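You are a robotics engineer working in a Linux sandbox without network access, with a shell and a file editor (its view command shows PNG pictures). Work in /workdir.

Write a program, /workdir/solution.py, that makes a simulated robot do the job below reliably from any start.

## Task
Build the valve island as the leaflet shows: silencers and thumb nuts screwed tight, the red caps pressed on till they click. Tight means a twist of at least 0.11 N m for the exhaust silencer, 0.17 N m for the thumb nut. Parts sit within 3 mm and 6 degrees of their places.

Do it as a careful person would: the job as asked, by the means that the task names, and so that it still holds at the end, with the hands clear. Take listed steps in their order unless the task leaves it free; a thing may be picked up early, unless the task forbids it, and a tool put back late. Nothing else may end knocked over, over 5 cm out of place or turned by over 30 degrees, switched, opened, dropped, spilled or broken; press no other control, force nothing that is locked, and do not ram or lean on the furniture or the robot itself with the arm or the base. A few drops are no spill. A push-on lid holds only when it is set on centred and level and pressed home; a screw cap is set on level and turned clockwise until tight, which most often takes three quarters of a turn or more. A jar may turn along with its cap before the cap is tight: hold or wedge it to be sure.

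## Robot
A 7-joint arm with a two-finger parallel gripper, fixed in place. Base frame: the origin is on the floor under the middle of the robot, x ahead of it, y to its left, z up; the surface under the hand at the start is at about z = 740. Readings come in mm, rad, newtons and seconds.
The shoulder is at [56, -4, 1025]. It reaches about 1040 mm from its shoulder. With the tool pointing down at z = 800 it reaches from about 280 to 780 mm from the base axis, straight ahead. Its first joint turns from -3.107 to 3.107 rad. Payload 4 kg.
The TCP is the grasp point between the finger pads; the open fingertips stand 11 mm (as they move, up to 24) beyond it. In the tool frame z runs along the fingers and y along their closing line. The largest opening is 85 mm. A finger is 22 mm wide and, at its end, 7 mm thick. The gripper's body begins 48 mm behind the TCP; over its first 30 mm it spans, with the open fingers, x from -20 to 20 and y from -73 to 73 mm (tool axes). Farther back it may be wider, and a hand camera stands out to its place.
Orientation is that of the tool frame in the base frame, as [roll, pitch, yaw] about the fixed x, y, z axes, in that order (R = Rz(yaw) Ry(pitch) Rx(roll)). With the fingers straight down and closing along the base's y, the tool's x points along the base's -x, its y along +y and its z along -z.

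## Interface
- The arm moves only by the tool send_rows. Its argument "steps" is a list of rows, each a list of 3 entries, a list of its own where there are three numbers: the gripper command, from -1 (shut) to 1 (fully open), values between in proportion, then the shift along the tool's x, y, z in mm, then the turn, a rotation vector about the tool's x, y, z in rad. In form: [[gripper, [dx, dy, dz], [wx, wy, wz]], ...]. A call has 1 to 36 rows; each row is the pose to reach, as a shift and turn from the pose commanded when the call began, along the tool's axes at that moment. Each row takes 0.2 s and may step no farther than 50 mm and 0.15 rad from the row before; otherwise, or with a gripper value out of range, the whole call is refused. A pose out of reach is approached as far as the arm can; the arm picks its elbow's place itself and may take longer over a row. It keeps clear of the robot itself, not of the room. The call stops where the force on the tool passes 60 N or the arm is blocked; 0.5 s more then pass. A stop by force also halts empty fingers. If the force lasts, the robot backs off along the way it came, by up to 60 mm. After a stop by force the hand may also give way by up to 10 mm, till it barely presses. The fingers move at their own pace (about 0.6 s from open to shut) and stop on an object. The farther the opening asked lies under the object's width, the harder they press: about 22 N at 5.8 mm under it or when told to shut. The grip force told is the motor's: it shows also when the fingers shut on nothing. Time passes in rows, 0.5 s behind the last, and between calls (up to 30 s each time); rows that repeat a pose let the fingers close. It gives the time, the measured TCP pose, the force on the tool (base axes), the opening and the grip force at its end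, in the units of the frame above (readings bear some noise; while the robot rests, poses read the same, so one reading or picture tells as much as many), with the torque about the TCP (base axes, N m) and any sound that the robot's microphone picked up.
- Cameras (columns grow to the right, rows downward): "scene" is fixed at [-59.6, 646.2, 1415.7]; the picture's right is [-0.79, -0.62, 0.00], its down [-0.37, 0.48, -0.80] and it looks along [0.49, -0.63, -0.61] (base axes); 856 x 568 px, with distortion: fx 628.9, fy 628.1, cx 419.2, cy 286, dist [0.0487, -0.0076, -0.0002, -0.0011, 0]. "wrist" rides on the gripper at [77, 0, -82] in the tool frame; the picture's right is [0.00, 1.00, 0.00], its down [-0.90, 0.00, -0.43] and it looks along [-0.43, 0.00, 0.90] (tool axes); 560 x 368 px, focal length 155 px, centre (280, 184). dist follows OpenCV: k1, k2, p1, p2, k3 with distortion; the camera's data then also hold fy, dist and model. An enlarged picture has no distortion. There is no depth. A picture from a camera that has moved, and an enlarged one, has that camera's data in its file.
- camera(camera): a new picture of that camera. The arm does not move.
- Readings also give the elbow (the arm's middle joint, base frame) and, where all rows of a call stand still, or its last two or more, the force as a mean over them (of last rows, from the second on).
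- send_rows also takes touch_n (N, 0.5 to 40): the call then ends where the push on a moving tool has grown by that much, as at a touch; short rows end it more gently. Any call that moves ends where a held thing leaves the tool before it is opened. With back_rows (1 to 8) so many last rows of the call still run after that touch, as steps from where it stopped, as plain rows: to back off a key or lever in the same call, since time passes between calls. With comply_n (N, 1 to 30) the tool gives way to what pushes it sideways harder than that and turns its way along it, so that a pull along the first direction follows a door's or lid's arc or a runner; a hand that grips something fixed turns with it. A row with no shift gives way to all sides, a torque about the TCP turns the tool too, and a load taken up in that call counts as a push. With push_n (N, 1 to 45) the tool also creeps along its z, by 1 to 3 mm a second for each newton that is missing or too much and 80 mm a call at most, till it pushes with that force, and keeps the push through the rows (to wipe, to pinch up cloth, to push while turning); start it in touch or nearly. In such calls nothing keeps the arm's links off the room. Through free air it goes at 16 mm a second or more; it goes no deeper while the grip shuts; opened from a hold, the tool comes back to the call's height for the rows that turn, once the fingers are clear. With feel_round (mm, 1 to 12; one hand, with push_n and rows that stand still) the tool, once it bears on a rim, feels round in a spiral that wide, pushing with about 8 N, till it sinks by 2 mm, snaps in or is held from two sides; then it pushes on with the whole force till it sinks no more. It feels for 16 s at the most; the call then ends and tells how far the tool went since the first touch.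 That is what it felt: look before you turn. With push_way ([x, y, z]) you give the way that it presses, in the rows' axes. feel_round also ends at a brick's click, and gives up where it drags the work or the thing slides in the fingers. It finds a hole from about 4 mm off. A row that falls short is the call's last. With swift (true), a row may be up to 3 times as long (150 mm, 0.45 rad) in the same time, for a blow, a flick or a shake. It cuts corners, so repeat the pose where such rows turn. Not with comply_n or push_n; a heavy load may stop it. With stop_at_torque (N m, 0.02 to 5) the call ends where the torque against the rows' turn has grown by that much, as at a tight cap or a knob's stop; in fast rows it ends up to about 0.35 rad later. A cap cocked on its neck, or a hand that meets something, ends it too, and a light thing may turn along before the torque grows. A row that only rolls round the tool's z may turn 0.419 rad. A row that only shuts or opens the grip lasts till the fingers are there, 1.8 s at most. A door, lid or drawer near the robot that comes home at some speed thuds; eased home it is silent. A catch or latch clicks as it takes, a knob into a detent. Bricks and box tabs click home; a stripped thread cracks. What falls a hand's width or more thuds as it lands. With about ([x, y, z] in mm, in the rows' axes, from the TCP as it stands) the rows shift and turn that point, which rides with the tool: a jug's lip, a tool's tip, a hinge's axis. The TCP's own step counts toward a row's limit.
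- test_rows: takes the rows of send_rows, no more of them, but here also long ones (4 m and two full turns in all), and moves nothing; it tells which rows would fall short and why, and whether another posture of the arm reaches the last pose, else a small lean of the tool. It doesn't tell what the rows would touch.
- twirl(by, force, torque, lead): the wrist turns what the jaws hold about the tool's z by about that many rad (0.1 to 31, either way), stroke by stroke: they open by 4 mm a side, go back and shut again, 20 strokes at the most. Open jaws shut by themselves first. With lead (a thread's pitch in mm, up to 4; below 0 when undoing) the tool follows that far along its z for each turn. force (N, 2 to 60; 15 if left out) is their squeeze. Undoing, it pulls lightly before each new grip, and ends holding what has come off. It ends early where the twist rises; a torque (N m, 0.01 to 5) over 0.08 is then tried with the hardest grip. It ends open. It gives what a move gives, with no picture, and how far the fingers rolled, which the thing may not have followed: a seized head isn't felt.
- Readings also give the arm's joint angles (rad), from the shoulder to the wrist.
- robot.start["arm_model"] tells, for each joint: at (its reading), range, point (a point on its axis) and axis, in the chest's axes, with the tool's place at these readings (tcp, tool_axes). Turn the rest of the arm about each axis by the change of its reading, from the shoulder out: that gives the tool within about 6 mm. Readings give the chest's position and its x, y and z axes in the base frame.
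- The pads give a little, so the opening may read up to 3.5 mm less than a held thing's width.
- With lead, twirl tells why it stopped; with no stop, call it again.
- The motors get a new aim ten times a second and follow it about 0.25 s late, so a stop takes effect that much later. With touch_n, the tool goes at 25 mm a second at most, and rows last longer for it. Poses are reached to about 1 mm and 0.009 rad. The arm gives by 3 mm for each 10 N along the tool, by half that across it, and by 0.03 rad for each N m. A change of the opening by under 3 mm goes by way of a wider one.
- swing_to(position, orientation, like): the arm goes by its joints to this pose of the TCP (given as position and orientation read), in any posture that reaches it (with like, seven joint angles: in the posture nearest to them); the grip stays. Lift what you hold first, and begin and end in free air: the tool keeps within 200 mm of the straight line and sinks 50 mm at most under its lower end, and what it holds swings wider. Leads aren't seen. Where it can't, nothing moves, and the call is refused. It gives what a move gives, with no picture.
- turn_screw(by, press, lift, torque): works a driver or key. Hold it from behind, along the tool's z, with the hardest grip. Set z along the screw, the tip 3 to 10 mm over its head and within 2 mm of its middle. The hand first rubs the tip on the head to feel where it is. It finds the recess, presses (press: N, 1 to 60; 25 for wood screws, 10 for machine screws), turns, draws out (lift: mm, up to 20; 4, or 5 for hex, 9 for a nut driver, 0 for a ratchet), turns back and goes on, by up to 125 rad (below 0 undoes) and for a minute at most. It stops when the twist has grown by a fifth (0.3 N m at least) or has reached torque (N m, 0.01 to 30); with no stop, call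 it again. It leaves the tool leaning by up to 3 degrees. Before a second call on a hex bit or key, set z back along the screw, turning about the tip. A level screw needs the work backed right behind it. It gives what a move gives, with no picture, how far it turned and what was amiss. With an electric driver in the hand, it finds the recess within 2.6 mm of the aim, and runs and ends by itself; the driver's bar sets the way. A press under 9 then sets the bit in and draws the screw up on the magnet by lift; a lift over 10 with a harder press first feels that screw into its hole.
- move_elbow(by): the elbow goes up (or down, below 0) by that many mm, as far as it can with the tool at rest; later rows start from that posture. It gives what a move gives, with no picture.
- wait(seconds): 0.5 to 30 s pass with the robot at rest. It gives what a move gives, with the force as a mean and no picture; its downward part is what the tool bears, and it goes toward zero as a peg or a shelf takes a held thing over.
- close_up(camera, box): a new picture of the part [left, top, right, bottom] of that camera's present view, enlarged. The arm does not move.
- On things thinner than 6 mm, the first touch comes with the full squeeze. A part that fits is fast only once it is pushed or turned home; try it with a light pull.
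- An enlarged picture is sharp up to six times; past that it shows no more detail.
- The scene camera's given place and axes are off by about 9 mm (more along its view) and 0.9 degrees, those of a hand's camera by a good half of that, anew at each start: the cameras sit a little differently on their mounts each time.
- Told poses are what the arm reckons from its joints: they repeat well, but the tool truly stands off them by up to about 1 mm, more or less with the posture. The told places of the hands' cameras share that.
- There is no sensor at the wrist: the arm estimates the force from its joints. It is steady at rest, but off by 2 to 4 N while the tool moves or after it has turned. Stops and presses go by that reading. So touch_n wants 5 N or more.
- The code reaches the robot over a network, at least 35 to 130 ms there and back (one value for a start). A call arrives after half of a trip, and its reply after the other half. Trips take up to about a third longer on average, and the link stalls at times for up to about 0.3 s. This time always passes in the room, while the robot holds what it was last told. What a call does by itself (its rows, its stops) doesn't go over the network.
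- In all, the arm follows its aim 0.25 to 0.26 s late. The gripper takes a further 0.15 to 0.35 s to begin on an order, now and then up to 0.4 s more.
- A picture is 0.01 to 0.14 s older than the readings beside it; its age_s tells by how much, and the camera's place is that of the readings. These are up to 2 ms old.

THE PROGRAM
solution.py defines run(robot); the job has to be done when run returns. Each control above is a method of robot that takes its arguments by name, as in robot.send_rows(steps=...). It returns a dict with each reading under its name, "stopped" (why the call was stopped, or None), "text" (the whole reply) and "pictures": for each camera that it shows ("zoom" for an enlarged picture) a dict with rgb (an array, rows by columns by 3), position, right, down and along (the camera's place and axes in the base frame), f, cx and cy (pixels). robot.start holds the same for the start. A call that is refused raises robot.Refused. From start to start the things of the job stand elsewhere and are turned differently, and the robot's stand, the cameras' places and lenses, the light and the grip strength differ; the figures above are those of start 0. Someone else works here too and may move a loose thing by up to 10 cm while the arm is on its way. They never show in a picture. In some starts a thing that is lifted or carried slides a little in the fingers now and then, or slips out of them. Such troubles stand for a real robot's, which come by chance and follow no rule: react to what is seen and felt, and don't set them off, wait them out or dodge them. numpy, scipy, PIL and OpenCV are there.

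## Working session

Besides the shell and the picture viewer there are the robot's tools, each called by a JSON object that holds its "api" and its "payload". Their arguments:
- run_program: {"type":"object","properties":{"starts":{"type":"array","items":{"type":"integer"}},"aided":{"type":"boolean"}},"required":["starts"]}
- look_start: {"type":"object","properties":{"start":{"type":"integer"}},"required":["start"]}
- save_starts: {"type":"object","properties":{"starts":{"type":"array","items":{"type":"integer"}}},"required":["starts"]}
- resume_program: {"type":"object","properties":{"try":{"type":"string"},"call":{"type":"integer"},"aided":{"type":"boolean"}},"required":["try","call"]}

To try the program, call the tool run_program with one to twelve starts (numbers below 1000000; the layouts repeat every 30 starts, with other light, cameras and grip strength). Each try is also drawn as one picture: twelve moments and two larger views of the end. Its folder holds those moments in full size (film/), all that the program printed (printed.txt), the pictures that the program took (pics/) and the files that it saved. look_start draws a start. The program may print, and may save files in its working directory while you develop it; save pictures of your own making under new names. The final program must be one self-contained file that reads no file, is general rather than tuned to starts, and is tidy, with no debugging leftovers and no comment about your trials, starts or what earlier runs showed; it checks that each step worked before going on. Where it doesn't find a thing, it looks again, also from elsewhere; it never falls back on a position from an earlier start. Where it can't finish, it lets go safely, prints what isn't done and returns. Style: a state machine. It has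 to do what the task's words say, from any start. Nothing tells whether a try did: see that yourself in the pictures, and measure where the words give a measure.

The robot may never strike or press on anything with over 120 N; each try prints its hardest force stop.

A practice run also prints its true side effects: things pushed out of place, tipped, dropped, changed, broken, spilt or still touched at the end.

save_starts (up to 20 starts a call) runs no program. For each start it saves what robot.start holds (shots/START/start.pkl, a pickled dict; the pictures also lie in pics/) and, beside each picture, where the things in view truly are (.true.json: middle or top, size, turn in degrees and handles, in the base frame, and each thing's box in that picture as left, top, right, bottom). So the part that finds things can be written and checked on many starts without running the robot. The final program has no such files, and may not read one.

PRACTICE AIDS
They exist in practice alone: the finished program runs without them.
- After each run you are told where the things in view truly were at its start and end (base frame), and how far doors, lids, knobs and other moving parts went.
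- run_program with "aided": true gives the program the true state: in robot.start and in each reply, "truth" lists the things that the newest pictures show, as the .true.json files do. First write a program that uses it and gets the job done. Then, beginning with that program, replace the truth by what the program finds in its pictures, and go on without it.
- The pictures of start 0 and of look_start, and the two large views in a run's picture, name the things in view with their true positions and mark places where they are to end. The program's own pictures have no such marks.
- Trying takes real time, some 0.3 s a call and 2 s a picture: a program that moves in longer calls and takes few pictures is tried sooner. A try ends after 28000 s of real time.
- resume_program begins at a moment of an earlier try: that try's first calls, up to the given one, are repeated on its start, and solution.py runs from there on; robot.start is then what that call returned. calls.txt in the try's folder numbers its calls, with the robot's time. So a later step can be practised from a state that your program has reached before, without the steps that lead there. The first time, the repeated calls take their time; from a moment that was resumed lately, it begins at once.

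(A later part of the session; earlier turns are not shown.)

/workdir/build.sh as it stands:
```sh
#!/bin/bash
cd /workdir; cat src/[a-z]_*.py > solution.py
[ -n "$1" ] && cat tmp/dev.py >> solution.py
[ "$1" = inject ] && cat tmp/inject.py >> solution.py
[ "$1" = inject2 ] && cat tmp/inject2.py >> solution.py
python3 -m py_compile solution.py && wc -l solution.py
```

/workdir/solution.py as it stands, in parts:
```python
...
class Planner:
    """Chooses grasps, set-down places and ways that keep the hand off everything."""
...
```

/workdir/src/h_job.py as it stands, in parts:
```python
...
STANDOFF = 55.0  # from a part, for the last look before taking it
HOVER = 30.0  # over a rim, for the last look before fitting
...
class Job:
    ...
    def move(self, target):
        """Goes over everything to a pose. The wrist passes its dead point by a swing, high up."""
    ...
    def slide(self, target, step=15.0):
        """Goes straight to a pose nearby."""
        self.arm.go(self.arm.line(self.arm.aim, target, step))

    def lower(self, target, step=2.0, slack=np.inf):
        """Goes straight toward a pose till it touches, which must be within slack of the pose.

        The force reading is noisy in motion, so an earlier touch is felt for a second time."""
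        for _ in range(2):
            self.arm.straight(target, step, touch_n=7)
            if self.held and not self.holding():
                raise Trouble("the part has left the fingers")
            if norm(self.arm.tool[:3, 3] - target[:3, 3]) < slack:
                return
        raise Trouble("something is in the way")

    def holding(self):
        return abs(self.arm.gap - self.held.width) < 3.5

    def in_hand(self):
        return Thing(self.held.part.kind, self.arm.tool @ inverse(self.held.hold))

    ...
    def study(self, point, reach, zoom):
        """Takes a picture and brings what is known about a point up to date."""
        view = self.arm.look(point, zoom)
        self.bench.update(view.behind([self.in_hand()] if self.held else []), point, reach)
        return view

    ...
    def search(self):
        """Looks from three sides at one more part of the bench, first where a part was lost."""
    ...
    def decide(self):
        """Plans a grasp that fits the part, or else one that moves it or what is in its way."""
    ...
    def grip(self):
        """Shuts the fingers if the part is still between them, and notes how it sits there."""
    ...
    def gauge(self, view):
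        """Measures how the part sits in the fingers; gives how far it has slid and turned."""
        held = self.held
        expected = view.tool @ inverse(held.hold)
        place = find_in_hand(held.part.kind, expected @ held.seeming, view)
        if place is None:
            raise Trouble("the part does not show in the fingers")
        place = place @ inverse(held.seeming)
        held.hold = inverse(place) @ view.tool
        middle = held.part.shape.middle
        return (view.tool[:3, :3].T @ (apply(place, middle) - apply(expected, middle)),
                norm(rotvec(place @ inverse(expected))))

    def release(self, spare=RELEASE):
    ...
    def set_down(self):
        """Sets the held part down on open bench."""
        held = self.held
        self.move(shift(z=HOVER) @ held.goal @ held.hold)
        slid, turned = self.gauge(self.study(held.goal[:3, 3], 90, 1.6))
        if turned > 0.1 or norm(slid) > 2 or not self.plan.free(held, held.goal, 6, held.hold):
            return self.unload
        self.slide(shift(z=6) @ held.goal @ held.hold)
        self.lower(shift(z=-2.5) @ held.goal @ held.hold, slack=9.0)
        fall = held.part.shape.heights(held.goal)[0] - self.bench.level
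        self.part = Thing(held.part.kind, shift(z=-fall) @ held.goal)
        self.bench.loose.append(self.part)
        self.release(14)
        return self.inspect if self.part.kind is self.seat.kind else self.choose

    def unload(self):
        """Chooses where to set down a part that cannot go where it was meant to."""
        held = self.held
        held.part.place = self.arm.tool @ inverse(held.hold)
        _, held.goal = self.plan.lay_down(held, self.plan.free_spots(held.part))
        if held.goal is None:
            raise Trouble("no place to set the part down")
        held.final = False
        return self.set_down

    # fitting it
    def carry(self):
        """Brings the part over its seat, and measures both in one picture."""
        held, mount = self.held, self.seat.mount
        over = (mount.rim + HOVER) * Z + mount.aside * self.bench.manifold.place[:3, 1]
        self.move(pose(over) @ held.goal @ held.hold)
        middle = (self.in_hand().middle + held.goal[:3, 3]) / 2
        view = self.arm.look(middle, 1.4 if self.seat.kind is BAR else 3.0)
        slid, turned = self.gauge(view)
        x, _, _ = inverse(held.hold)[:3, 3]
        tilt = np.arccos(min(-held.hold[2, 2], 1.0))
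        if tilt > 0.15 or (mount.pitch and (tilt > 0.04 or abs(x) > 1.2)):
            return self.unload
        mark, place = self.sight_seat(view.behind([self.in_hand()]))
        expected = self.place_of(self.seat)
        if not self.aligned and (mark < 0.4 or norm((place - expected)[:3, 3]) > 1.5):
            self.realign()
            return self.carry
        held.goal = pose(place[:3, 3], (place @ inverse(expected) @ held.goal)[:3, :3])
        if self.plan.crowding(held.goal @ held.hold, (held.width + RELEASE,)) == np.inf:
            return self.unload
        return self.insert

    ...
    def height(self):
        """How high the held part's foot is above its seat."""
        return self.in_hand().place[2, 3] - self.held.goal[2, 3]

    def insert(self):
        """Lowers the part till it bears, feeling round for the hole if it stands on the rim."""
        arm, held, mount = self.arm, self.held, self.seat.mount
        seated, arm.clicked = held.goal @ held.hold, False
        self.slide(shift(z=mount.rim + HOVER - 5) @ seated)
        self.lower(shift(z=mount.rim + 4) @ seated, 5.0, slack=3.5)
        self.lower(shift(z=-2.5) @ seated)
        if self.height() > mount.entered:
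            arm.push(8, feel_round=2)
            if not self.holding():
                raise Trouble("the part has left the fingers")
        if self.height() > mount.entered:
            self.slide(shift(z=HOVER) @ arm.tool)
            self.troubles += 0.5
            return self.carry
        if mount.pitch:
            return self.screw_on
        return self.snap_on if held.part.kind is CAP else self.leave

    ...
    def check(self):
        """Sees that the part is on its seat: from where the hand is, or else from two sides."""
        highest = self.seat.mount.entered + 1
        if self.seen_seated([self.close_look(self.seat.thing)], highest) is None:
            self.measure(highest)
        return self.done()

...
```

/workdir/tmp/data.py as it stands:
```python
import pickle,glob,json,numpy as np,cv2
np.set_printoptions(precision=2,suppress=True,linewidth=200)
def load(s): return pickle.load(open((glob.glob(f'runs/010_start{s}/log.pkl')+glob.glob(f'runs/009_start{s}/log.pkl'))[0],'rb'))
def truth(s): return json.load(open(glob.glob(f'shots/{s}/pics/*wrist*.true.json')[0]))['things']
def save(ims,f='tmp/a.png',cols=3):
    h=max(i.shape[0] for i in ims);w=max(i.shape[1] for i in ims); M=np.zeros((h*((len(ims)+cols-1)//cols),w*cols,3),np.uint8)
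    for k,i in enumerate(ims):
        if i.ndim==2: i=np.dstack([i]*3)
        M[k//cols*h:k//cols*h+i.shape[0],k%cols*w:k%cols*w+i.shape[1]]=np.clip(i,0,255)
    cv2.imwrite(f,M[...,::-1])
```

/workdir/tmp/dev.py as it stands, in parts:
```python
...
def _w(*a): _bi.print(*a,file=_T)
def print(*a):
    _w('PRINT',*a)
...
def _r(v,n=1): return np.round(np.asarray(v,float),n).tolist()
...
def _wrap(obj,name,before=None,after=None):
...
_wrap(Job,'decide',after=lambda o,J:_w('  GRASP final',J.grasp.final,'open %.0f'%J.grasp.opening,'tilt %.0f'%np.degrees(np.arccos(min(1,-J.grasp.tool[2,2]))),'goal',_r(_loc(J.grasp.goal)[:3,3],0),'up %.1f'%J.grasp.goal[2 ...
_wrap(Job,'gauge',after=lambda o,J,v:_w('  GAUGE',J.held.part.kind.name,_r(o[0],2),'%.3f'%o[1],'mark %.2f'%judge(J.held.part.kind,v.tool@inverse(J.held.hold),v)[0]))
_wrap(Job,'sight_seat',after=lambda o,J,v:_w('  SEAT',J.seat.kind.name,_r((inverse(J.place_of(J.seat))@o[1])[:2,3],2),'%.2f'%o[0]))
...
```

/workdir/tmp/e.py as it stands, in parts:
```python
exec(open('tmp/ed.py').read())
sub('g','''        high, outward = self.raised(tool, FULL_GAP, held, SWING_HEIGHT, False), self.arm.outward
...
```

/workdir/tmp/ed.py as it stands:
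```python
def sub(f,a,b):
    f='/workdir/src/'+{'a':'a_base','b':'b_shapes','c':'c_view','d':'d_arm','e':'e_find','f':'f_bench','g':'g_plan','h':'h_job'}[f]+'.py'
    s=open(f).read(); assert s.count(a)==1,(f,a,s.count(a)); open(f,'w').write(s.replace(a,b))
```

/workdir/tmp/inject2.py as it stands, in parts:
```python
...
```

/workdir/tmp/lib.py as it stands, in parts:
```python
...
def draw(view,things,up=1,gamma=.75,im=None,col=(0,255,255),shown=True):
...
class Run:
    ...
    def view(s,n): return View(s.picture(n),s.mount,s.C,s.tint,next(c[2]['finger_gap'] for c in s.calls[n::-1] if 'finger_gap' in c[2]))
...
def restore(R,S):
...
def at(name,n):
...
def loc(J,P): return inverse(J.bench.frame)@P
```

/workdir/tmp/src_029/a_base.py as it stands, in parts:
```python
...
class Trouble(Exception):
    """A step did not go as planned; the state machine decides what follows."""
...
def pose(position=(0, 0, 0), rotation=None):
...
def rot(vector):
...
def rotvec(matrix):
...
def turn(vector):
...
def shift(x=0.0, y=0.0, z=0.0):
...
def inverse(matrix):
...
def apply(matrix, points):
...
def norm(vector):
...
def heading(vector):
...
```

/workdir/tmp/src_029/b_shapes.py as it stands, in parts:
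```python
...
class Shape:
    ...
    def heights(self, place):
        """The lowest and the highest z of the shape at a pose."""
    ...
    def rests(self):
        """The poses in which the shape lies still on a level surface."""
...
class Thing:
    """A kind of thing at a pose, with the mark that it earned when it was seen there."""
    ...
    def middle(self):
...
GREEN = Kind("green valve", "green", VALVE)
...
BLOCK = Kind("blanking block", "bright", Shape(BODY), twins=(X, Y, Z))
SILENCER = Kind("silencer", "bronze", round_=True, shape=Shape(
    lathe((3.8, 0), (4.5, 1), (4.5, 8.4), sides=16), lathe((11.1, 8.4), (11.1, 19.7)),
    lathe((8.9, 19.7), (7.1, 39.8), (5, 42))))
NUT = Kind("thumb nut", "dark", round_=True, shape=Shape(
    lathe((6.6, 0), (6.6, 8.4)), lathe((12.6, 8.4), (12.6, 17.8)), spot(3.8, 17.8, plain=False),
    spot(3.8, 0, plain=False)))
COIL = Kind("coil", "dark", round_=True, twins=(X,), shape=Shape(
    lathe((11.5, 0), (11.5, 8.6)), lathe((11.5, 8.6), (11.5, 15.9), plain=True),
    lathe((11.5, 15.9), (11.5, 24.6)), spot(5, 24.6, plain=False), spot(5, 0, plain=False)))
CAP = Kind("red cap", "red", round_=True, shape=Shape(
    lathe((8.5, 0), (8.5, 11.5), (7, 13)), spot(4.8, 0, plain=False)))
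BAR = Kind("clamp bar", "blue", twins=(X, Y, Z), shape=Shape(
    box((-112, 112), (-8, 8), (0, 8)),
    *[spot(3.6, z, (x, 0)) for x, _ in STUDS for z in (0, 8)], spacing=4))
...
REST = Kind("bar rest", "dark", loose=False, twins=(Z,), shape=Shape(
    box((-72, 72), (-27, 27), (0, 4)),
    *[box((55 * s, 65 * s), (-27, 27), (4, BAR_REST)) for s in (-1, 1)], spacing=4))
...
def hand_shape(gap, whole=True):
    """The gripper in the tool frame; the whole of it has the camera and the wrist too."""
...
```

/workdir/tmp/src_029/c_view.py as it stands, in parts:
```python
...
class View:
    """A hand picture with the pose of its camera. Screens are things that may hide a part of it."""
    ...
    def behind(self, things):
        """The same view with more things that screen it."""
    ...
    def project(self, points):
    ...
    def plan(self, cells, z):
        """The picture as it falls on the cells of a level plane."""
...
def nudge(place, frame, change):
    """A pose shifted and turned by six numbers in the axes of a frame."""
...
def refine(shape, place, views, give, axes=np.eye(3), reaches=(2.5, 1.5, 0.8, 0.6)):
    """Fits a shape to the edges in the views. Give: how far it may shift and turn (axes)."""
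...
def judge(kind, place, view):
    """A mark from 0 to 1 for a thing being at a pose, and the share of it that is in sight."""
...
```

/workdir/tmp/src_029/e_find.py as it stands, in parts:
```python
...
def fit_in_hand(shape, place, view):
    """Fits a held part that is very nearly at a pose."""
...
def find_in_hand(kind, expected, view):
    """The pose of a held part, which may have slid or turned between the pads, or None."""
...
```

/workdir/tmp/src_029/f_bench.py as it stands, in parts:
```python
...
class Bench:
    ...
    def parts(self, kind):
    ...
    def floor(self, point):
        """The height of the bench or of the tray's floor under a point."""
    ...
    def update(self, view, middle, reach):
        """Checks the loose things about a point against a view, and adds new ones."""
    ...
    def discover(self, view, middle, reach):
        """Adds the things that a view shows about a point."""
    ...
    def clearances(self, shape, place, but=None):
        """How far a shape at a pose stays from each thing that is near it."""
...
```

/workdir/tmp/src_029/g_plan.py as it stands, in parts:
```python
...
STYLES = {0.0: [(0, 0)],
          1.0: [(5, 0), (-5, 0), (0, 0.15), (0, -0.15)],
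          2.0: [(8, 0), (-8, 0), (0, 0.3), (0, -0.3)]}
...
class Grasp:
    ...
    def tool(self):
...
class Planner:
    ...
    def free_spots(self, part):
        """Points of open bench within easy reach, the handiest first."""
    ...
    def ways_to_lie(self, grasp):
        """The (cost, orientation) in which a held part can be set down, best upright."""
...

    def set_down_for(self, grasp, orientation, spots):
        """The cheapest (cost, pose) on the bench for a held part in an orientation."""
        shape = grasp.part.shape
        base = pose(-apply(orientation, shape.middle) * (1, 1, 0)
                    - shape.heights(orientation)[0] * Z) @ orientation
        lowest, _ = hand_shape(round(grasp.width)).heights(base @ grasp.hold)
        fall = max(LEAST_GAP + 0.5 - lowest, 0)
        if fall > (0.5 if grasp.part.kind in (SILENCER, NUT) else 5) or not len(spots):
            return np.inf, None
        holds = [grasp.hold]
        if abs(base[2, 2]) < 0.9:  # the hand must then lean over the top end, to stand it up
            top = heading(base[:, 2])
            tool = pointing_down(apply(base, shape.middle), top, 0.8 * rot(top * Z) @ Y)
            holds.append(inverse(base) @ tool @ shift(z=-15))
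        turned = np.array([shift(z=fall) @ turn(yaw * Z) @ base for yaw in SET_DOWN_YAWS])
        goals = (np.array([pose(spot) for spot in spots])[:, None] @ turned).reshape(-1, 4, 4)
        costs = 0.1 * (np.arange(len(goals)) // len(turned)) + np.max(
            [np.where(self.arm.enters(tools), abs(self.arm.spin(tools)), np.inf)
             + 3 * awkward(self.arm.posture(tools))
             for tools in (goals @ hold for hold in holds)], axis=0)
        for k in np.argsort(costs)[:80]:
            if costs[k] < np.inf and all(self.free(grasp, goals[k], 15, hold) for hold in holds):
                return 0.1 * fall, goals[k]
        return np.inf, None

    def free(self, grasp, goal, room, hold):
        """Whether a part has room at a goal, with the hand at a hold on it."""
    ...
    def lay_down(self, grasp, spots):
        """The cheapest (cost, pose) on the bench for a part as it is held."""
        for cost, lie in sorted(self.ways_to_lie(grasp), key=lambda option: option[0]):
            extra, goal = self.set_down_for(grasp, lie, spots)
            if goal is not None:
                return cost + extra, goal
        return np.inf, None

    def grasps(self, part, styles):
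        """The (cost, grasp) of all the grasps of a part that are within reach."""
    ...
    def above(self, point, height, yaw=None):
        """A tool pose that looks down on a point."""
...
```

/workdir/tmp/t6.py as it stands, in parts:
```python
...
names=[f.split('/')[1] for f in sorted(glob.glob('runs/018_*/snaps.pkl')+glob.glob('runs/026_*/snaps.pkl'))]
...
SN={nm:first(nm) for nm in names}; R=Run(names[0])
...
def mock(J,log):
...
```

```bash
cd /workdir && cat > tmp/t29.py <<'E'
exec(open('tmp/lib.py').read())
import json
R,J=at('032_start29',66)
def V(n,gap):
    p=json.load(open(f'runs/031_start29/pics/{n:03d}_zoom.json')); p['rgb']=cv2.imread(f'runs/031_start29/pics/{n:03d}_zoom.png')[...,::-1].copy()
    return View(p,J.arm.mount,J.arm.correction,J.arm.tint,gap)
b=J.bench
b.loose=[t for t in b.loose if t.kind is not SILENCER]
v=V(88,35.3); b.discover(v,b.at(-90,-60),150); s=b.parts(SILENCER)[0]
b.check(s,[V(90,35.3),v],afresh=True); s=b.parts(SILENCER)[0]
J.arm.aim=V(90,35.3).tool
print('part',loc(J,s.place)[:3,2:].T.round(2),s.mark)
b.update(V(93,35.3),s.middle,70); s=b.parts(SILENCER)[0]
v=V(98,22); tool=v.tool
g=min((g for st in STYLES.values() for c,g in J.plan.grasps(s,st)),key=lambda g:norm((g.tool-tool)[:3,3])+50*norm(rotvec(inverse(g.tool)@tool)))
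print('nearest grasp off',(inverse(g.tool)@tool)[:3,3].round(2),rotvec(inverse(g.tool)@tool).round(3),'cant',not np.allclose(g.hold,g.take),g.hold[:3,3].round(1))
def lies(g,tag):
    spots=J.plan.free_spots(g.part)
    for c,lie in J.plan.ways_to_lie(g):
        shape=g.part.shape
        base = pose(-apply(lie, shape.middle) * (1, 1, 0) - shape.heights(lie)[0] * Z) @ lie
        low=hand_shape(round(g.width)).heights(base@g.hold)[0]
        print(tag,'lie up %.2f cost %.2f tilt %.0f lowest %.2f'%(lie[2,2],c,np.degrees(np.arccos(-(lie@g.hold)[2,2])),low),J.plan.set_down_for(g,lie,spots)[0],len(spots))
lies(g,'planned')
b.loose.remove(s)
x,_,z=(inverse(g.tool)@v.tool)[:3,3]
place=v.tool@inverse(g.hold@shift(x,0,z)); level=rot(heading(v.tool[:3,1])*Z)
place=refine(s.shape,place,[v],(0,1,0,0,0,0),level,(1.5,.8,.6))
g.hold=inverse(place)@v.tool; g.seeming=inverse(place)@fit_in_hand(s.shape,place,v); J.held=g
lies(g,'gripped')
v=V(102,22); print('gauge',J.gauge(v)); g.part.place=v.tool@inverse(g.hold); J.arm.aim=J.arm.tool=v.tool
lies(g,'gauged')
b.update(v.behind([J.in_hand()]),g.part.middle-30*Z,90)
print([(t.kind.name,loc(J,t.place)[:3,3].round(0).tolist(),round(t.mark,2)) for t in b.loose if norm(t.middle-g.part.middle)<200])
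goal=shift(z=b.level-g.part.place[2,3])@g.part.place
print('goal',loc(J,goal)[:3,3].round(1),'free',J.plan.free(g,goal,6,g.hold))
lies(g,'updated')
E
OMP_NUM_THREADS=1 python3 tmp/t29.py
```

```text
part [[ -0.97   0.16  -0.19]
 [-71.51 -66.67 -16.35]] 0.752864890981068
nearest grasp off [ 0.84 -0.07 -0.04] [ 0. -0.  0.] cant True [19.4  2.5 26.1]
planned lie up 1.00 cost 0.96 tilt 56 lowest 3.58 0.0 56
planned lie up 1.00 cost 0.96 tilt 56 lowest 3.58 0.0 56
planned lie up -0.19 cost 7.20 tilt 45 lowest 3.99 0.0 56
gripped lie up 1.00 cost 0.96 tilt 56 lowest 5.53 0.0 56
gripped lie up 1.00 cost 0.96 tilt 56 lowest 5.53 0.0 56
gripped lie up -0.19 cost 7.20 tilt 45 lowest 3.43 0.0 56
gauge (array([ 5.61,  0.05, -6.7 ]), np.float64(0.2698356121897877))
gauged lie up 1.00 cost 0.51 tilt 41 lowest -1.18 inf 56
gauged lie up 1.00 cost 0.51 tilt 41 lowest -1.18 inf 56
gauged lie up -0.19 cost 7.70 tilt 60 lowest -16.69 inf 56
[('coil', [53.0, 143.0, -31.0], np.float64(0.8)), ('orange valve', [-146.0, 148.0, -31.0], np.float64(0.9))]
goal [-52.6 125.5 -31. ] free True
updated lie up 1.00 cost 0.51 tilt 41 lowest -1.18 inf 56
updated lie up 1.00 cost 0.51 tilt 41 lowest -1.18 inf 56
updated lie up -0.19 cost 7.70 tilt 60 lowest -16.69 inf 56
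```

```bash
cd /workdir && cat >> tmp/t29.py <<'E'
E
python3 - <<'E'
s=open('/workdir/tmp/t29.py').read()
s=s.replace("v=V(102,22); print('gauge'","v=V(102,22); E0=v.tool@inverse(g.hold); print('gauge'")
s+='''
F=g.part.place
print('marks expected %.2f, fitted near %.2f, found %.2f'%(judge(SILENCER,E0@g.seeming,v)[0],judge(SILENCER,fit_in_hand(s.shape,E0@g.seeming,v),v)[0],judge(SILENCER,F@g.seeming,v)[0]))
c=(v.project(g.part.middle[None])[0]*6).astype(int)
ims=[draw(v,L,up=6,shown=False)[c[1]-230:c[1]+230,c[0]-200:c[0]+200] for L in ([],[(s.shape,E0)],[(s.shape,F)])]
cv2.imwrite('tmp/a.png',np.hstack(ims)[...,::-1])
'''
open('/workdir/tmp/t29.py','w').write(s)
E
OMP_NUM_THREADS=1 python3 tmp/t29.py | tail -1; grep -n "^def judge" -A32 src/*.py | cut -d- -f3-; grep -n "^def least_mark" -A5 src/*.py | cut -d- -f3-
```

```text
marks expected 0.50, fitted near 0.50, found 0.79
src/c_view.py:211:def judge(kind, place, view):
    """A mark from 0 to 1 for a thing being at a pose, and the share of it that is in sight."""
    coarse = max(kind.shape.radius / 120, 1)
    trace = Trace(kind.shape, place, view).match(0.9 * coarse)
    weights = trace.weights * trace.shown
    if weights.sum() < 0.15 * trace.weights.sum():
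        return 0.0, 0.0
    scale = view.scale(apply(place, kind.shape.middle))
    near = ramp(abs(trace.offsets) / max(0.7 * coarse * scale, 1), 1.2, 0.6)
    mark = np.average(trace.found * near, weights=weights)
    if kind.colour:
        points, coloured, share = trace.probes(1.8 * coarse, kind.colour)
        share = share * view.shows(points) + 1e-9
        rgb = sample(view.rgb, view.project(points)[None])
        colour = colour_map(rgb, kind.colour, np.median(rgb[0, ~coloured].max(axis=1)) + 1)[0]
        match = (np.average(colour[coloured], weights=share[coloured])
                 - np.average(colour[~coloured], weights=share[~coloured]))
        if kind.colour not in HUES:
            match = max(match, 0.5 * mark)  # glare can make a top look like the bench
        mark = 0.6 * mark + 0.4 * match
    return mark, weights.sum() / trace.weights.sum()


class Patch:
    """The edges and colours about a point of a view, for trying many poses on them."""

    def __init__(self, view, point, radius, slide):
        self.step = max(radius / 32, 1.0)
        self.slide = int(slide / self.step)
        self.half = int(1.25 * radius / self.step) + self.slide + 4
        self.view, self.valid = view.facing(point, self.step, self.half)
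        logs = np.log(blur(self.view.rgb, 0.5) + 15)
        gx, gy = np.gradient(logs, axis=1), np.gradient(logs, axis=0)
src/e_find.py:6:def least_mark(kind):
    """The mark that a part needs where it is expected. In shade the block looks like the bench."""
    return 0.33 if kind is BLOCK else 0.5


def pocket_pattern(yaw, step):
```

View /workdir/tmp/a.png

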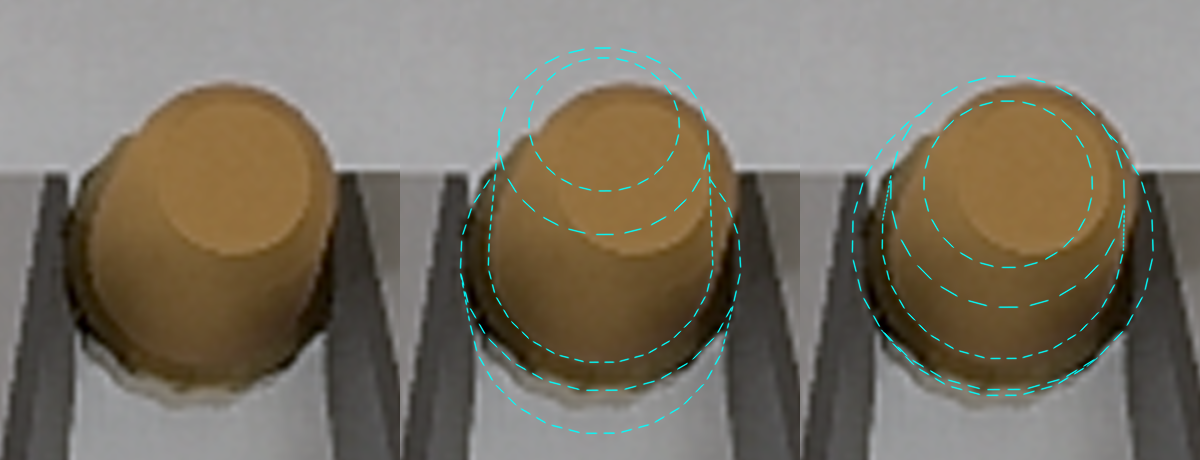

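```bash
cd /workdir && python3 - <<'E'
import glob,re,collections
C=collections.defaultdict(list)
for d in sorted(glob.glob('runs/0[123][0-9]_start*')):
    if not glob.glob(d+'/trace.txt') or int(d[5:8])<17: continue
    L=open(d+'/trace.txt').read().split('\n')
    for i,l in enumerate(L):
        if 'GRASP final False' in l:
            dec=next(x for x in L[i::-1] if x.startswith('decide'))
            what=re.search(r'cpu \d+ (.*?) [\d.]+ \[',dec)[1]
            out=[]
            for x in L[i+1:i+60]:
                if 'GAUGE' in x: out.append(x.split('[')[1].replace(' ','')[:-4].replace('mark','m')+x[-4:])
                if x.startswith('unload'): out.append('unload')
                if x.startswith('PRINT'): out.append(x[6:40]); break
                if x.startswith('decide'): out.append(re.search(r'cpu \d+ (.*?) [\d.]+ \[',x)[1]); break
            if 'CANT' in l: print(d[5:],what,re.search(r'tilt \d+',l)[0],l.split('up')[1],out)
            elif '(L)' in what and 'up 1.0' in l: C[what].append(('unload' in out, out[-1]==what[:-3]))
for k,v in C.items(): print(k,len(v),'unload',sum(a for a,b in v),'stood',sum(b for a,b in v))
E
```

```text
017_start14 clamp bar tilt 9  1.0 CANT ['-0.0,-0.07,0.08]0.002m0.99', 'clamp bar']
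018_start14 clamp bar tilt 9  1.0 CANT ['-0.0,-0.03,0.19]0.005m0.92', 'clamp bar']
020_start109 red cap(L) tilt 26  0.0 CANT ['-0.17,-0.13,0.17]0.001m1.00', 'red cap(L)']
027_start126 coil tilt 17  1.0 CANT ['-1.04,-0.29,-1.08]0.005m0.76', 'coil']
027_start130 silencer(L) tilt 55  1.0 CANT ['-0.11,-0.0,0.13]0.002m0.83', 'silencer']
027_start133 silencer(L) tilt 55  1.0 CANT ['0.06,-0.31,0.17]0.001m0.66', 'silencer']
028_start124 silencer(L) tilt 46  1.0 CANT ['0.42,0.3,0.16]0.000m0.80', 'silencer']
028_start134 clamp bar tilt 9  1.0 CANT ['0.07,0.0,0.35]0.000m0.91', 'clamp bar']
029_start138 coil tilt 26  1.0 CANT ['-0.73,0.11,0.97]0.005m0.82', 'coil']
029_start155 silencer(L) tilt 46  1.0 CANT ['-0.1,0.12,1.29]0.234m0.70', 'unload', 'set_down: the part does not show i']
029_start156 coil tilt 17  1.0 CANT ['-3.96,-0.35,-0.4]0.012m0.69', 'unload', '0.13,-0.03,-0.2]0.000m0.72', 'coil']
030_start164 clamp bar tilt 9  1.0 CANT ['grip: the clamp bar is not between']
030_start164 clamp bar tilt 9  1.0 CANT ['-0.0,-0.05,0.16]0.005m0.98', 'clamp bar']
030_start165 coil(L) tilt 36  1.0 CANT ['-0.13,0.07,0.26]0.010m0.82', 'coil']
030_start168 coil tilt 26  1.0 CANT ['-0.9,0.14,0.57]0.027m0.90', 'coil']
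green valve(L) 17 unload 3 stood 13
orange valve(L) 14 unload 3 stood 12
silencer(L) 19 unload 4 stood 16
red cap(L) 6 unload 0 stood 5
coil(L) 2 unload 0 stood 2
thumb nut(L) 1 unload 0 stood 1
```

```bash
cd /workdir && python3 - <<'E'
exec(open('tmp/ed.py').read())
sub('g','''    def set_down_for(self, grasp, orientation, spots):
        """The cheapest (cost, pose) on the bench for a held part in an orientation."""
''','''    def set_down_for(self, grasp, orientation, spots, neat=True):
        """The cheapest (cost, pose) on the bench for a held part in an orientation.

        Set down neatly, the part hardly falls, and if it lies it can then be stood up."""
''')
sub('g','''        if fall > (0.5 if grasp.part.kind in (SILENCER, NUT) else 5) or not len(spots):
            return np.inf, None
        holds = [grasp.hold]
        if abs(base[2, 2]) < 0.9:  # the hand must then lean over the top end, to stand it up
''','''        if neat and fall > (0.5 if grasp.part.kind in (SILENCER, NUT) else 5) or not len(spots):
            return np.inf, None
        holds = [grasp.hold]
        if neat and abs(base[2, 2]) < 0.9:  # to stand it up, the hand leans over its top end
''')
sub('g','''        """The cheapest (cost, pose) on the bench for a part as it is held."""
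        for cost, lie in sorted(self.ways_to_lie(grasp), key=lambda option: option[0]):
            extra, goal = self.set_down_for(grasp, lie, spots)
            if goal is not None:
                return cost + extra, goal
        return np.inf, None
''','''        """A pose on the bench for a part as it is held: a neat one, or that of the least fall."""
        lies = [lie for _, lie in sorted(self.ways_to_lie(grasp), key=lambda option: option[0])]
        for lie in lies:
            _, goal = self.set_down_for(grasp, lie, spots)
            if goal is not None:
                return goal
        lies.append(pose(rotation=grasp.part.place[:3, :3]))
        return min((self.set_down_for(grasp, lie, spots, neat=False) for lie in lies),
                   key=lambda option: option[0])[1]
''')
sub('h','''            if self.held and not self.holding():
                raise Trouble("the part has left the fingers")
            if norm(self.arm.tool''','''            self.check_hold()
            if norm(self.arm.tool''')
sub('h','''    def in_hand(self):
''','''    def check_hold(self):
        if self.held and not self.holding():
            raise Trouble("the part has left the fingers")

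    def in_hand(self):
''')
sub('h','''            if not self.holding():
                raise Trouble("the part has left the fingers")
        if self.height()''','''            self.check_hold()
        if self.height()''')
sub('h','''        """Measures how the part sits in the fingers; gives how far it has slid and turned."""
        held = self.held
        expected = view.tool @ inverse(held.hold)
        place = find_in_hand(held.part.kind, expected @ held.seeming, view)
        if place is None:
            raise Trouble("the part does not show in the fingers")
        place = place @ inverse(held.seeming)
        held.hold = inverse(place) @ view.tool
        middle = held.part.shape.middle
        return (view.tool[:3, :3].T @ (apply(place, middle) - apply(expected, middle)),
                norm(rotvec(place @ inverse(expected))))
''','''        """Measures anew how the part sits in the fingers; False if it is felt but not made out."""
        held = self.held
        place = find_in_hand(held.part.kind, view.tool @ inverse(held.hold) @ held.seeming, view)
        if place is None:
            self.arm.grip(0.0)
        else:
            held.hold = held.seeming @ inverse(place) @ view.tool
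        self.check_hold()
        return place is not None
''')
sub('h','''        """Sets the held part down on open bench."""
        held = self.held
        self.move(shift(z=HOVER) @ held.goal @ held.hold)
        slid, turned = self.gauge(self.study(held.goal[:3, 3], 90, 1.6))
        if turned > 0.1 or norm(slid) > 2 or not self.plan.free(held, held.goal, 6, held.hold):
            return self.unload
        self.slide(shift(z=6) @ held.goal @ held.hold)
        self.lower(shift(z=-2.5) @ held.goal @ held.hold, slack=9.0)
''','''        """Sets the held part down on open bench, feeling for it from higher up when in doubt."""
        held, hold, middle = self.held, self.held.hold, self.held.part.shape.middle
        self.move(shift(z=HOVER) @ held.goal @ hold)
        sure = self.gauge(self.study(held.goal[:3, 3], 90, 1.6)) and self.troubles < 3
        slip, margin = hold @ inverse(held.hold), 6 if sure else 20
        if (norm(rotvec(slip)) > 0.1 or norm(apply(slip, middle) - middle) > 2
                or not self.plan.free(held, held.goal, 6, held.hold)):
            return self.unload
        self.slide(shift(z=margin) @ held.goal @ held.hold)
        self.lower(shift(z=-2.5) @ held.goal @ held.hold, slack=margin + 3)
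''')
sub('h','''        """Chooses where to set down a part that cannot go where it was meant to."""
        held = self.held
        held.part.place = self.arm.tool @ inverse(held.hold)
        _, held.goal = self.plan.lay_down(held, self.plan.free_spots(held.part))
        if held.goal is None:
            raise Trouble("no place to set the part down")
        held.final = False
        return self.set_down
''','''        """Chooses where to set down a part that cannot go on; elsewhere after each trouble."""
        held = self.held
        held.part.place, held.final = self.arm.tool @ inverse(held.hold), False
        held.goal = self.plan.lay_down(held, self.plan.free_spots(held.part)[int(self.troubles):])
        if held.goal is None:
            raise Trouble("no place to set the part down")
        return self.set_down
''')
sub('h','''        slid, turned = self.gauge(view)
        x, _, _''','''        if not self.gauge(view) and self.troubles < 2:
            raise Trouble("the part does not show in the fingers")
        x, _, _''')
s=open('tmp/dev.py').read()
old=[l for l in s.split('\n') if l.startswith("_wrap(Job,'gauge'")][0]
new="""_H=[None]
def _g(o,J,v):
    m=J.held.part.shape.middle
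    _w('  GAUGE',J.held.part.kind.name,_r(apply(inverse(J.held.hold),m)-apply(inverse(_H[0]),m),2),'%.3f'%norm(rotvec(_H[0]@inverse(J.held.hold))),'mark %.2f'%judge(J.held.part.kind,v.tool@inverse(J.held.hold),v)[0],'' if o else 'UNSEEN')
_wrap(Job,'gauge',before=lambda J,v:_H.__setitem__(0,J.held.hold),after=_g)
_wrap(Planner,'set_down_for',after=lambda o,*a,**k:k and _w('  ROUGH fall %.1f'%(10*o[0])))"""
open('tmp/dev.py','w').write(s.replace(old,new))
E
grep -n "lay_down" src/*.py tmp/*.py | cut -c1-140; ./build.sh dev; cat tmp/inject.py | head -50; cat tmp/t6.py
```

```text
src/g_plan.py:191:    def lay_down(self, grasp, spots):
src/h_job.py:418:        held.goal = self.plan.lay_down(held, self.plan.free_spots(held.part)[int(self.troubles):])
tmp/final_031.py:1477:    def lay_down(self, grasp, spots):
tmp/final_031.py:2011:        _, held.goal = self.plan.lay_down(held, self.plan.free_spots(held.part))
tmp/solution_dev.py:1296:    def lay_down(self, grasp, spots):
tmp/solution_dev.py:1726:        _, held.goal = self.plan.lay_down(held, self.plan.free_spots(held.part))
2313 solution.py
# ---- dev only: lets parts fall over the manifold, to practise the recovery
_old_get=_Robot.__getattr__; _I=dict(n=0,rng=None,per={},state=None)
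def _get(s,name):
    call=_old_get(s,name)
    if name!='send_rows': return call
    def send(**k):
        J=_J[0]
        if _I['rng'] is None:
            _I['rng']=np.random.default_rng(int(abs(sum(s.start['position']))*10)+SEED); _I['k0']=_I['rng'].integers(*FIRST)
        st=k['steps']
        if J and J.held and _I['state']=='carry' and len(st)>6 and len(k)==1 and J.seats.index(J.seat)>=_I['k0'] and _I['per'].get(J.seat.name,0)<1:
            P=[_loc(J.arm.aim@pose(r[1]))[:3,3] for r in st]; ks=[i for i,p in enumerate(P) if abs(p[0])<150 and abs(p[1])<50 and i>1]
            if ks:
                i=int(_I['rng'].choice(ks)); _I['per'][J.seat.name]=1; _I['n']+=1; g=float(min(2*(J.held.width+8)/85-1,1))
                _w('INJECT',J.seat.name,_r(P[i],0))
                rows=[[g if j>=i-1 else r[0],r[1],r[2]] for j,r in enumerate((st+[st[-1]]*2)[:i+2])]
                call(steps=rows); rep=call(steps=[[-1,[0,0,0],[0,0,0]]]); rep['stopped']='the held thing left the tool (injected)'; return rep
        return call(**k)
    return send
_Robot.__getattr__=_get
for _n in 'carry set_down insert recover'.split(): _wrap(Job,_n,(lambda n: lambda J:_I.__setitem__('state',n))(_n))
_search,_fetch=Job.search,Job.fetch
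def search(J): return J.finish if J.searches[J.seat.kind]>=8 else _search(J)
def fetch(J): return J.finish if _I['n']>=MOST and J.seat.name not in _I['per'] else _fetch(J)
Job.search,Job.fetch=search,fetch
SEED,FIRST,MOST=1,(0,15),4
exec(open('tmp/lib.py').read())
import sys,collections
seed=int(sys.argv[1]); N=int(sys.argv[2]); rng=np.random.default_rng(seed); res=collections.Counter()
names=[f.split('/')[1] for f in sorted(glob.glob('runs/018_*/snaps.pkl')+glob.glob('runs/026_*/snaps.pkl'))]
def first(nm):
    S=pickle.load(open('runs/%s/snaps.pkl'%nm,'rb')); return next(S[k] for k in sorted(S) if S[k]['loose'])
SN={nm:first(nm) for nm in names}; R=Run(names[0])
KK=[GREEN,GREEN,SILENCER,NUT,COIL,COIL,CAP,NUT,CAP,BLOCK]
if N==0:
    P=collections.defaultdict(list)
    for nm,S in SN.items():
        J=restore(R,S); b=J.bench
        for t in b.loose:
            if t.kind in PARTS and t.mark>.7:
                d=[gap_between(t.shape,t.place,s.shape,s.place) for s in b.scenery if s.kind is not TRAY]
                P[t.kind.name].append((*loc(J,t.place)[:2,3],norm(t.middle[:2]),min(d),t.upright))
    for k,v in P.items(): v=np.array(v); print(k,len(v),v.min(0).round(),v.max(0).round())
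def mock(J,log):
    arm=J.arm
    def follow(poses,**o):
        bad=[k for k,p in enumerate(poses) if not arm.reaches(p)]
        aw=awkward(arm.posture(np.array(poses)))
        if bad:
            far=max(norm(arm.wrist(poses[k]))-(arm.upper+arm.fore) for k in bad); near=min(norm(arm.wrist(poses[k])) for k in bad)
            if far>0 or near<235: log.append('!unreach%d/%d(%.0f,%.0f)'%(len(bad),len(poses),far,near)+('END' if bad[-1]==len(poses)-1 else ''))
        if aw.any() and not aw[0] and not aw[-1]: log.append('!thru')
        arm.aim=arm.tool=poses[-1]; arm.joints=arm.posture(arm.aim); return True
    def swing(t,like): log.append('swing'); arm.aim=arm.tool=t; arm.joints=arm.posture(t)
    arm.follow=follow; arm.swing_to=swing; arm.raise_elbow=lambda:None
for it in range(N):
    nm=names[rng.integers(len(names))]; J=restore(R,SN[nm]); b=J.bench; kind=KK[rng.integers(len(KK))]
    b.loose=[t for t in b.loose if t.mark>.7 or t.kind is REST]; arm=J.arm
    rest=kind.rests[0] if rng.random()<.75 else kind.rests[rng.integers(len(kind.rests))]
    leaf=b.parts(LEAFLET) or [t for t in b.scenery if t.kind is LEAFLET]
    hard=rng.random()<.7
    for _ in range(9999):
        p=b.at(rng.uniform(-560,500),rng.uniform(-190,300)); r=norm(p[:2])
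        P=shift(p[0],p[1],b.floor(p))@turn(rng.uniform(0,6.3)*Z)@rest
        l=apply(inverse(leaf[0].place),p)
        big=min(gap_between(kind.shape,P,s.shape,s.place) for s in b.scenery if s.kind is not TRAY)
        if abs(l[0])<230 and l[1]>-20: continue
        if any(s.kind is BIN and apply(inverse(b.frame),p)[1]>loc(J,s.place)[1,3]+30 and abs(apply(inverse(b.frame),p)[0]-loc(J,s.place)[0,3])<130 for s in b.scenery): continue
        if hard and 380<r<720: continue
        if big>=30 and b.clearances(kind.shape,shift(z=1)@P).min()>(0.5 if b.floor(p)>b.level else 15) and 290<r<(950 if rest is kind.rests[0] else 800) and b.clearances(kind.shape,shift(z=9)@P).min()>8: break
    part=Thing(kind,P); b.loose.append(part); J.seat=next(s for s in J.seats if s.kind is kind); log=[]; t0=time.time(); ok=False
    mock(J,log); J.part=part
    try:
      for step in range(5):
        part=J.part; J.held=None
        log.append('%s up%.1f r%.0f'%(loc(J,part.place)[:2,3].round(0),part.place[2,2],norm(part.middle[:2])))
        J.move(J.plan.above(part.middle,210)); J.decide(); g=J.grasp
        if J.part is not part: log.append('other:'+J.part.kind.name)
        log.append('t%.0f'%np.degrees(np.arccos(min(1,-g.tool[2,2])))+('' if np.allclose(g.hold,g.take) else 'C'))
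        arm.opening=arm.gap=g.opening; J.move(g.tool@shift(z=-STANDOFF)); J.slide(g.tool); b.loose.remove(J.part); J.held=g; arm.gap=g.width
        if g.final:
            J.move(shift(z=J.seat.mount.rim+HOVER)@g.goal@g.hold); ok=True; break
        J.move(shift(z=HOVER)@g.goal@g.hold); J.slide(g.goal@g.hold); J.held=None; arm.opening=arm.gap=g.width+14; J.slide(arm.aim@shift(z=-STANDOFF))
        fall=J.part.shape.heights(g.goal)[0]-b.level; new=Thing(J.part.kind,shift(z=-fall)@g.goal); b.loose.append(new); J.part=new if J.part is part else part
    except Trouble as e: log.append('TROUBLE '+str(e))
    res[step if ok else 'FAIL']+=1; res['swing']+='swing' in log; res['odd']+=any(l[0]=='!' for l in log)
    if not ok or step>2 or any(l[0]=='!' for l in log): print(it,nm,kind.name,'OK' if ok else 'FAIL','%.0fs'%(time.time()-t0),' '.join(log),flush=True)
print(sorted(res.items(),key=str))
```

```bash
cd /workdir && python3 - <<'E'
s=open('tmp/t6.py').read()
head=s[:s.index("for it in range(N):")]
body='''
KK=[GREEN,SILENCER,SILENCER,NUT,COIL,CAP,BLOCK,BAR]; falls=[]
for it in range(N):
    nm=names[rng.integers(len(names))]; J=restore(R,SN[nm]); b=J.bench; kind=KK[rng.integers(len(KK))]; arm=J.arm
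    b.loose=[t for t in b.loose if t.mark>.7 or t.kind is REST]
    rest=kind.rests[rng.integers(len(kind.rests))]
    if kind is BAR: part=b.parts(BAR)[0]
    else:
        for _ in range(9999):
            p=b.at(rng.uniform(-400,400),rng.uniform(-170,170)); P=shift(p[0],p[1],b.floor(p))@turn(rng.uniform(0,6.3)*Z)@rest
            if 330<norm(p[:2])<750 and b.clearances(kind.shape,shift(z=1)@P).min()>12: break
        part=Thing(kind,P); b.loose.append(part)
    J.seat=next(s for s in J.seats if s.kind is kind); log=[]; mock(J,log); J.part=part; t0=time.time(); out='?'
    try:
        J.move(J.plan.above(part.middle,210)); J.decide(); g=J.grasp
        arm.opening=arm.gap=g.opening; J.move(g.tool@shift(z=-STANDOFF)); J.slide(g.tool); b.loose.remove(J.part); J.held=g; arm.gap=g.width
        J.move(shift(z=HOVER+J.seat.mount.rim*g.final)@g.goal@g.hold)
    except Trouble as e: res['before']+=1; continue
    P=arm.tool@inverse(g.hold); fr=pose(apply(P,g.part.shape.middle),arm.tool[:3,:3]); a=rng.uniform(-.55,.55)*(.3 if kind is BAR else 1)
    P=nudge(P,fr,np.array([rng.uniform(-7,7),0,rng.uniform(-8,9),0,a,0])); g.hold=inverse(P)@arm.tool; J.troubles=rng.integers(0,5)
    try:
        J.unload(); J.move(shift(z=HOVER)@g.goal@g.hold); assert J.plan.free(g,g.goal,6,g.hold); J.slide(g.goal@g.hold)
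        fall=g.part.shape.heights(g.goal)[0]-b.level; J.held=None; J.slide(arm.aim@shift(z=-STANDOFF))
        out='rough' if fall>(0.5 if kind in (SILENCER,NUT) else 5)+1e-6 else 'neat'
        if out=='rough': falls.append((kind.name[:3],round(float(fall),1),round(float(g.goal[2,2]),1)))
    except Trouble as e: out='TROUBLE '+str(e); print(it,nm,kind.name,out,flush=True)
    res[out]+=1; res['odd']+=any(l[0]=='!' for l in log)
print(dict(res),falls)
'''
open('tmp/t30.py','w').write(head+body)
E
export OMP_NUM_THREADS=1; (timeout 500 python3 tmp/t30.py 1 150 > tmp/o1.txt 2>&1 &) ; timeout 500 python3 tmp/t30.py 2 150; sleep 20; cat tmp/o1.txt
cat >> tmp/t29.py <<'E'
J.troubles=0; J.unload(); print('unload ->',loc(J,g.goal)[:3,3].round(1),'up',g.goal[2,2].round(2))
E
python3 tmp/t29.py | tail -1
```

```text
5 026_start1030 clamp bar TROUBLE no place to set the part down
{'neat': 146, 'odd': 0, 'TROUBLE no place to set the part down': 1, 'rough': 3} [('sil', 3.1, -0.2), ('gre', 5.3, 0.0), ('thu', 4.9, 0.0)]
{'neat': 147, 'odd': 0, 'rough': 3} [('thu', 1.4, -0.5), ('thu', 1.0, -1.0), ('cla', 5.6, 1.0)]
gripped lie up -0.19 cost 7.20 tilt 45 lowest 3.43 0.0 56
Traceback (most recent call last):
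  File "/workdir/tmp/t29.py", line 31, in <module>
    v=V(102,22); E0=v.tool@inverse(g.hold); print('gauge',J.gauge(v)); g.part.place=v.tool@inverse(g.hold); J.arm.aim=J.arm.tool=v.tool
                                                          ~~~~~~~^^^
  File "<string>", line 1988, in gauge
  File "<string>", line 1745, in check_hold
Trouble: the part has left the fingers
```

```bash
cd /workdir && export OMP_NUM_THREADS=1 && sed -i 's/^v=V(102,22); E0/J.arm.gap=22; v=V(102,22); E0/' tmp/t29.py && python3 tmp/t29.py | tail -1
python3 - <<'E'
exec(open('tmp/ed.py').read())
sub('g','''        Set down neatly, the part hardly falls, and if it lies it can then be stood up."""''','''        Set down neatly, it hardly falls, has ample room, and can be stood up if it lies."""''')
sub('g','''        for k in np.argsort(costs)[:80]:
            if costs[k] < np.inf and all(self.free(grasp, goals[k], 15, hold) for hold in holds):
''','''        count, room = (80, 15) if neat else (len(goals), 8)
        for k in np.argsort(costs)[:count]:
            if costs[k] < np.inf and all(self.free(grasp, goals[k], room, hold) for hold in holds):
''')
s=open('tmp/t30.py').read().replace("falls=[]","falls=[]; KK=KK if len(sys.argv)<4 else [BAR]")
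open('tmp/t30.py','w').write(s)
E
(timeout 300 python3 tmp/t30.py 3 80 bar > tmp/o1.txt 2>&1 &) ; timeout 300 python3 tmp/t30.py 2 150; sleep 15; cat tmp/o1.txt
```

```text
unload -> [-50.  125.  -28.1] up 1.0
{'neat': 147, 'odd': 0, 'rough': 3} [('sil', 3.1, -0.2), ('gre', 5.3, 0.0), ('thu', 4.9, 0.0)]
{'neat': 78, 'odd': 0, 'rough': 2} [('cla', 5.2, 1.0), ('cla', 5.4, 1.0)]
```

```bash
cd /workdir && cat > tmp/inject3.py <<'E'
# ---- dev only: the held part often cannot be made out; unloading is always rough
_rng=np.random.default_rng(5); _fih=find_in_hand; _ld=Planner.lay_down; _sdf=Planner.set_down_for; _in=[False]
def find_in_hand(kind,e,v): return None if _rng.random()<0.4 else _fih(kind,e,v)
def _lay(s,g,sp):
    _in[0]=True
    try: return _ld(s,g,sp)
    finally: _in[0]=False
def _sd(s,*a,**k): return (np.inf,None) if _in[0] and not k else _sdf(s,*a,**k)
Planner.lay_down,Planner.set_down_for=_lay,_sd
E
./build.sh dev && cat tmp/inject3.py >> solution.py && python3 -m py_compile solution.py && cp -r src tmp/src_033
```

```text
2314 solution.py
```

{"api": "run_program", "payload": {"starts": [29,24], "aided": true}}

```text
start 29: the program ran to its end; ended at 1500 s after 724 calls; force stops 0; side effects: none; picture: runs/033_start29/film.png
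truly, at the start (base frame, mm): green air valve middle [313.0, 84.0, 771.0], turned 113.0 degrees; solenoid coil middle [663.0, 355.0, 752.0], turned -134.0 degrees; green air valve middle [305.0, 494.0, 771.0], turned -76.0 degrees; solenoid coil middle [435.0, 425.0, 756.0], turned 125.0 degrees; orange air valve middle [693.0, 267.0, 771.0], turned -110.0 degrees; solenoid coil middle [291.0, 235.0, 752.0], turned 145.0 degrees; orange air valve middle [613.0, 133.0, 771.0], turned -27.0 degrees; solenoid coil middle [608.0, -66.0, 752.0], turned -106.0 degrees; blanking block middle [471.0, -382.0, 754.0], turned 12.0 degrees; clamp bar middle [552.0, -349.0, 760.0], turned -79.0 degrees; coil cap middle [520.0, 343.0, 750.0], turned 14.0 degrees; coil cap middle [270.0, 391.0, 746.0], turned -103.0 degrees; coil cap middle [574.0, 422.0, 750.0], turned 32.0 degrees; coil cap middle [591.0, 378.0, 750.0], turned -15.0 degrees; exhaust silencer middle [637.0, -2.0, 761.0], turned 155.0 degrees; thumb nut middle [725.0, -245.0, 749.0], turned -71.0 degrees
truly, at the end (base frame, mm): green air valve middle [465.0, 57.0, 802.0], turned -90.0 degrees; solenoid coil middle [479.0, -48.0, 811.0], turned -179.0 degrees; green air valve middle [465.0, -48.0, 802.0], turned -90.0 degrees; solenoid coil middle [479.0, -82.0, 811.0], turned 139.0 degrees; orange air valve middle [465.0, -83.0, 802.0], turned -90.0 degrees; solenoid coil middle [478.0, 22.0, 811.0], turned 160.0 degrees; orange air valve middle [465.0, 22.0, 802.0], turned -90.0 degrees; solenoid coil middle [478.0, 57.0, 811.0], turned -151.0 degrees; blanking block middle [465.0, -13.0, 785.0], turned -90.0 degrees; clamp bar middle [451.0, -13.0, 803.0], turned -90.0 degrees; coil cap middle [478.0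, 57.0, 831.0], turned -32.0 degrees; coil cap middle [478.0, -83.0, 831.0], turned 137.0 degrees; coil cap middle [478.0, -48.0, 831.0], turned -59.0 degrees; coil cap middle [478.0, 22.0, 831.0], turned 45.0 degrees; exhaust silencer middle [473.0, -153.0, 784.0], turned 145.0 degrees; thumb nut middle [451.0, -114.0, 816.0], turned 1.0 degrees
128 carry: the part does not show in the fingers
148 carry: the part does not show in the fingers
724 The valve island is built.

start 24: the program ran to its end; ended at 1604 s after 848 calls; force stops 0; side effects: none; picture: runs/033_start24/film.png
truly, at the start (base frame, mm): green air valve middle [249.0, 378.0, 771.0], turned 24.0 degrees; solenoid coil middle [428.0, 704.0, 752.0], turned -5.0 degrees; green air valve middle [120.0, 420.0, 771.0], turned -23.0 degrees; solenoid coil middle [195.0, 813.0, 752.0], turned 72.0 degrees; orange air valve middle [428.0, 263.0, 771.0], turned 38.0 degrees; solenoid coil middle [222.0, 659.0, 756.0], turned -86.0 degrees; orange air valve middle [100.0, 543.0, 775.0], turned 46.0 degrees; solenoid coil middle [492.0, 406.0, 752.0], turned -93.0 degrees; blanking block middle [779.0, 58.0, 754.0], turned -3.0 degrees; clamp bar middle [716.0, 281.0, 760.0], turned -56.0 degrees; coil cap middle [144.0, 677.0, 750.0], turned -100.0 degrees; coil cap middle [35.0, 718.0, 746.0], turned -147.0 degrees; coil cap middle [260.0, 496.0, 750.0], turned -117.0 degrees; coil cap middle [72.0, 610.0, 750.0], turned -109.0 degrees; exhaust silencer middle [828.0, 4.0, 761.0], turned 78.0 degrees; thumb nut middle [454.0, 108.0, 749.0], turned 41.0 degrees
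truly, at the end (base frame, mm): green air valve middle [395.0, 405.0, 802.0], turned -45.0 degrees; solenoid coil middle [429.0, 389.0, 811.0], turned 11.0 degrees; green air valve middle [469.0, 331.0, 802.0], turned -45.0 degrees; solenoid coil middle [503.0, 315.0, 811.0], turned 118.0 degrees; orange air valve middle [420.0, 380.0, 802.0], turned -45.0 degrees; solenoid coil middle [478.0, 340.0, 811.0], turned -161.0 degrees; orange air valve middle [494.0, 306.0, 802.0], turned -45.0 degrees; solenoid coil middle [404.0, 414.0, 811.0], turned -137.0 degrees; blanking block middle [444.0, 355.0, 785.0], turned -45.0 degrees; clamp bar middle [435.0, 345.0, 803.0], turned -45.0 degrees; coil cap middle [429.0, 389.0, 831.0], turned -129.0 degrees; coil cap middle [503.0, 315.0, 831.0], turned 108.0 degrees; coil cap middle [404.0, 414.0, 831.0], turned -146.0 degrees; coil cap middle [478.0, 340.0, 831.0], turned -155.0 degrees; exhaust silencer middle [549.0, 262.0, 784.0], turned 108.0 degrees; thumb nut middle [363.0, 416.0, 816.0], turned 21.0 degrees
124 carry: the part does not show in the fingers
144 carry: the part does not show in the fingers
848 The valve island is built.
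```

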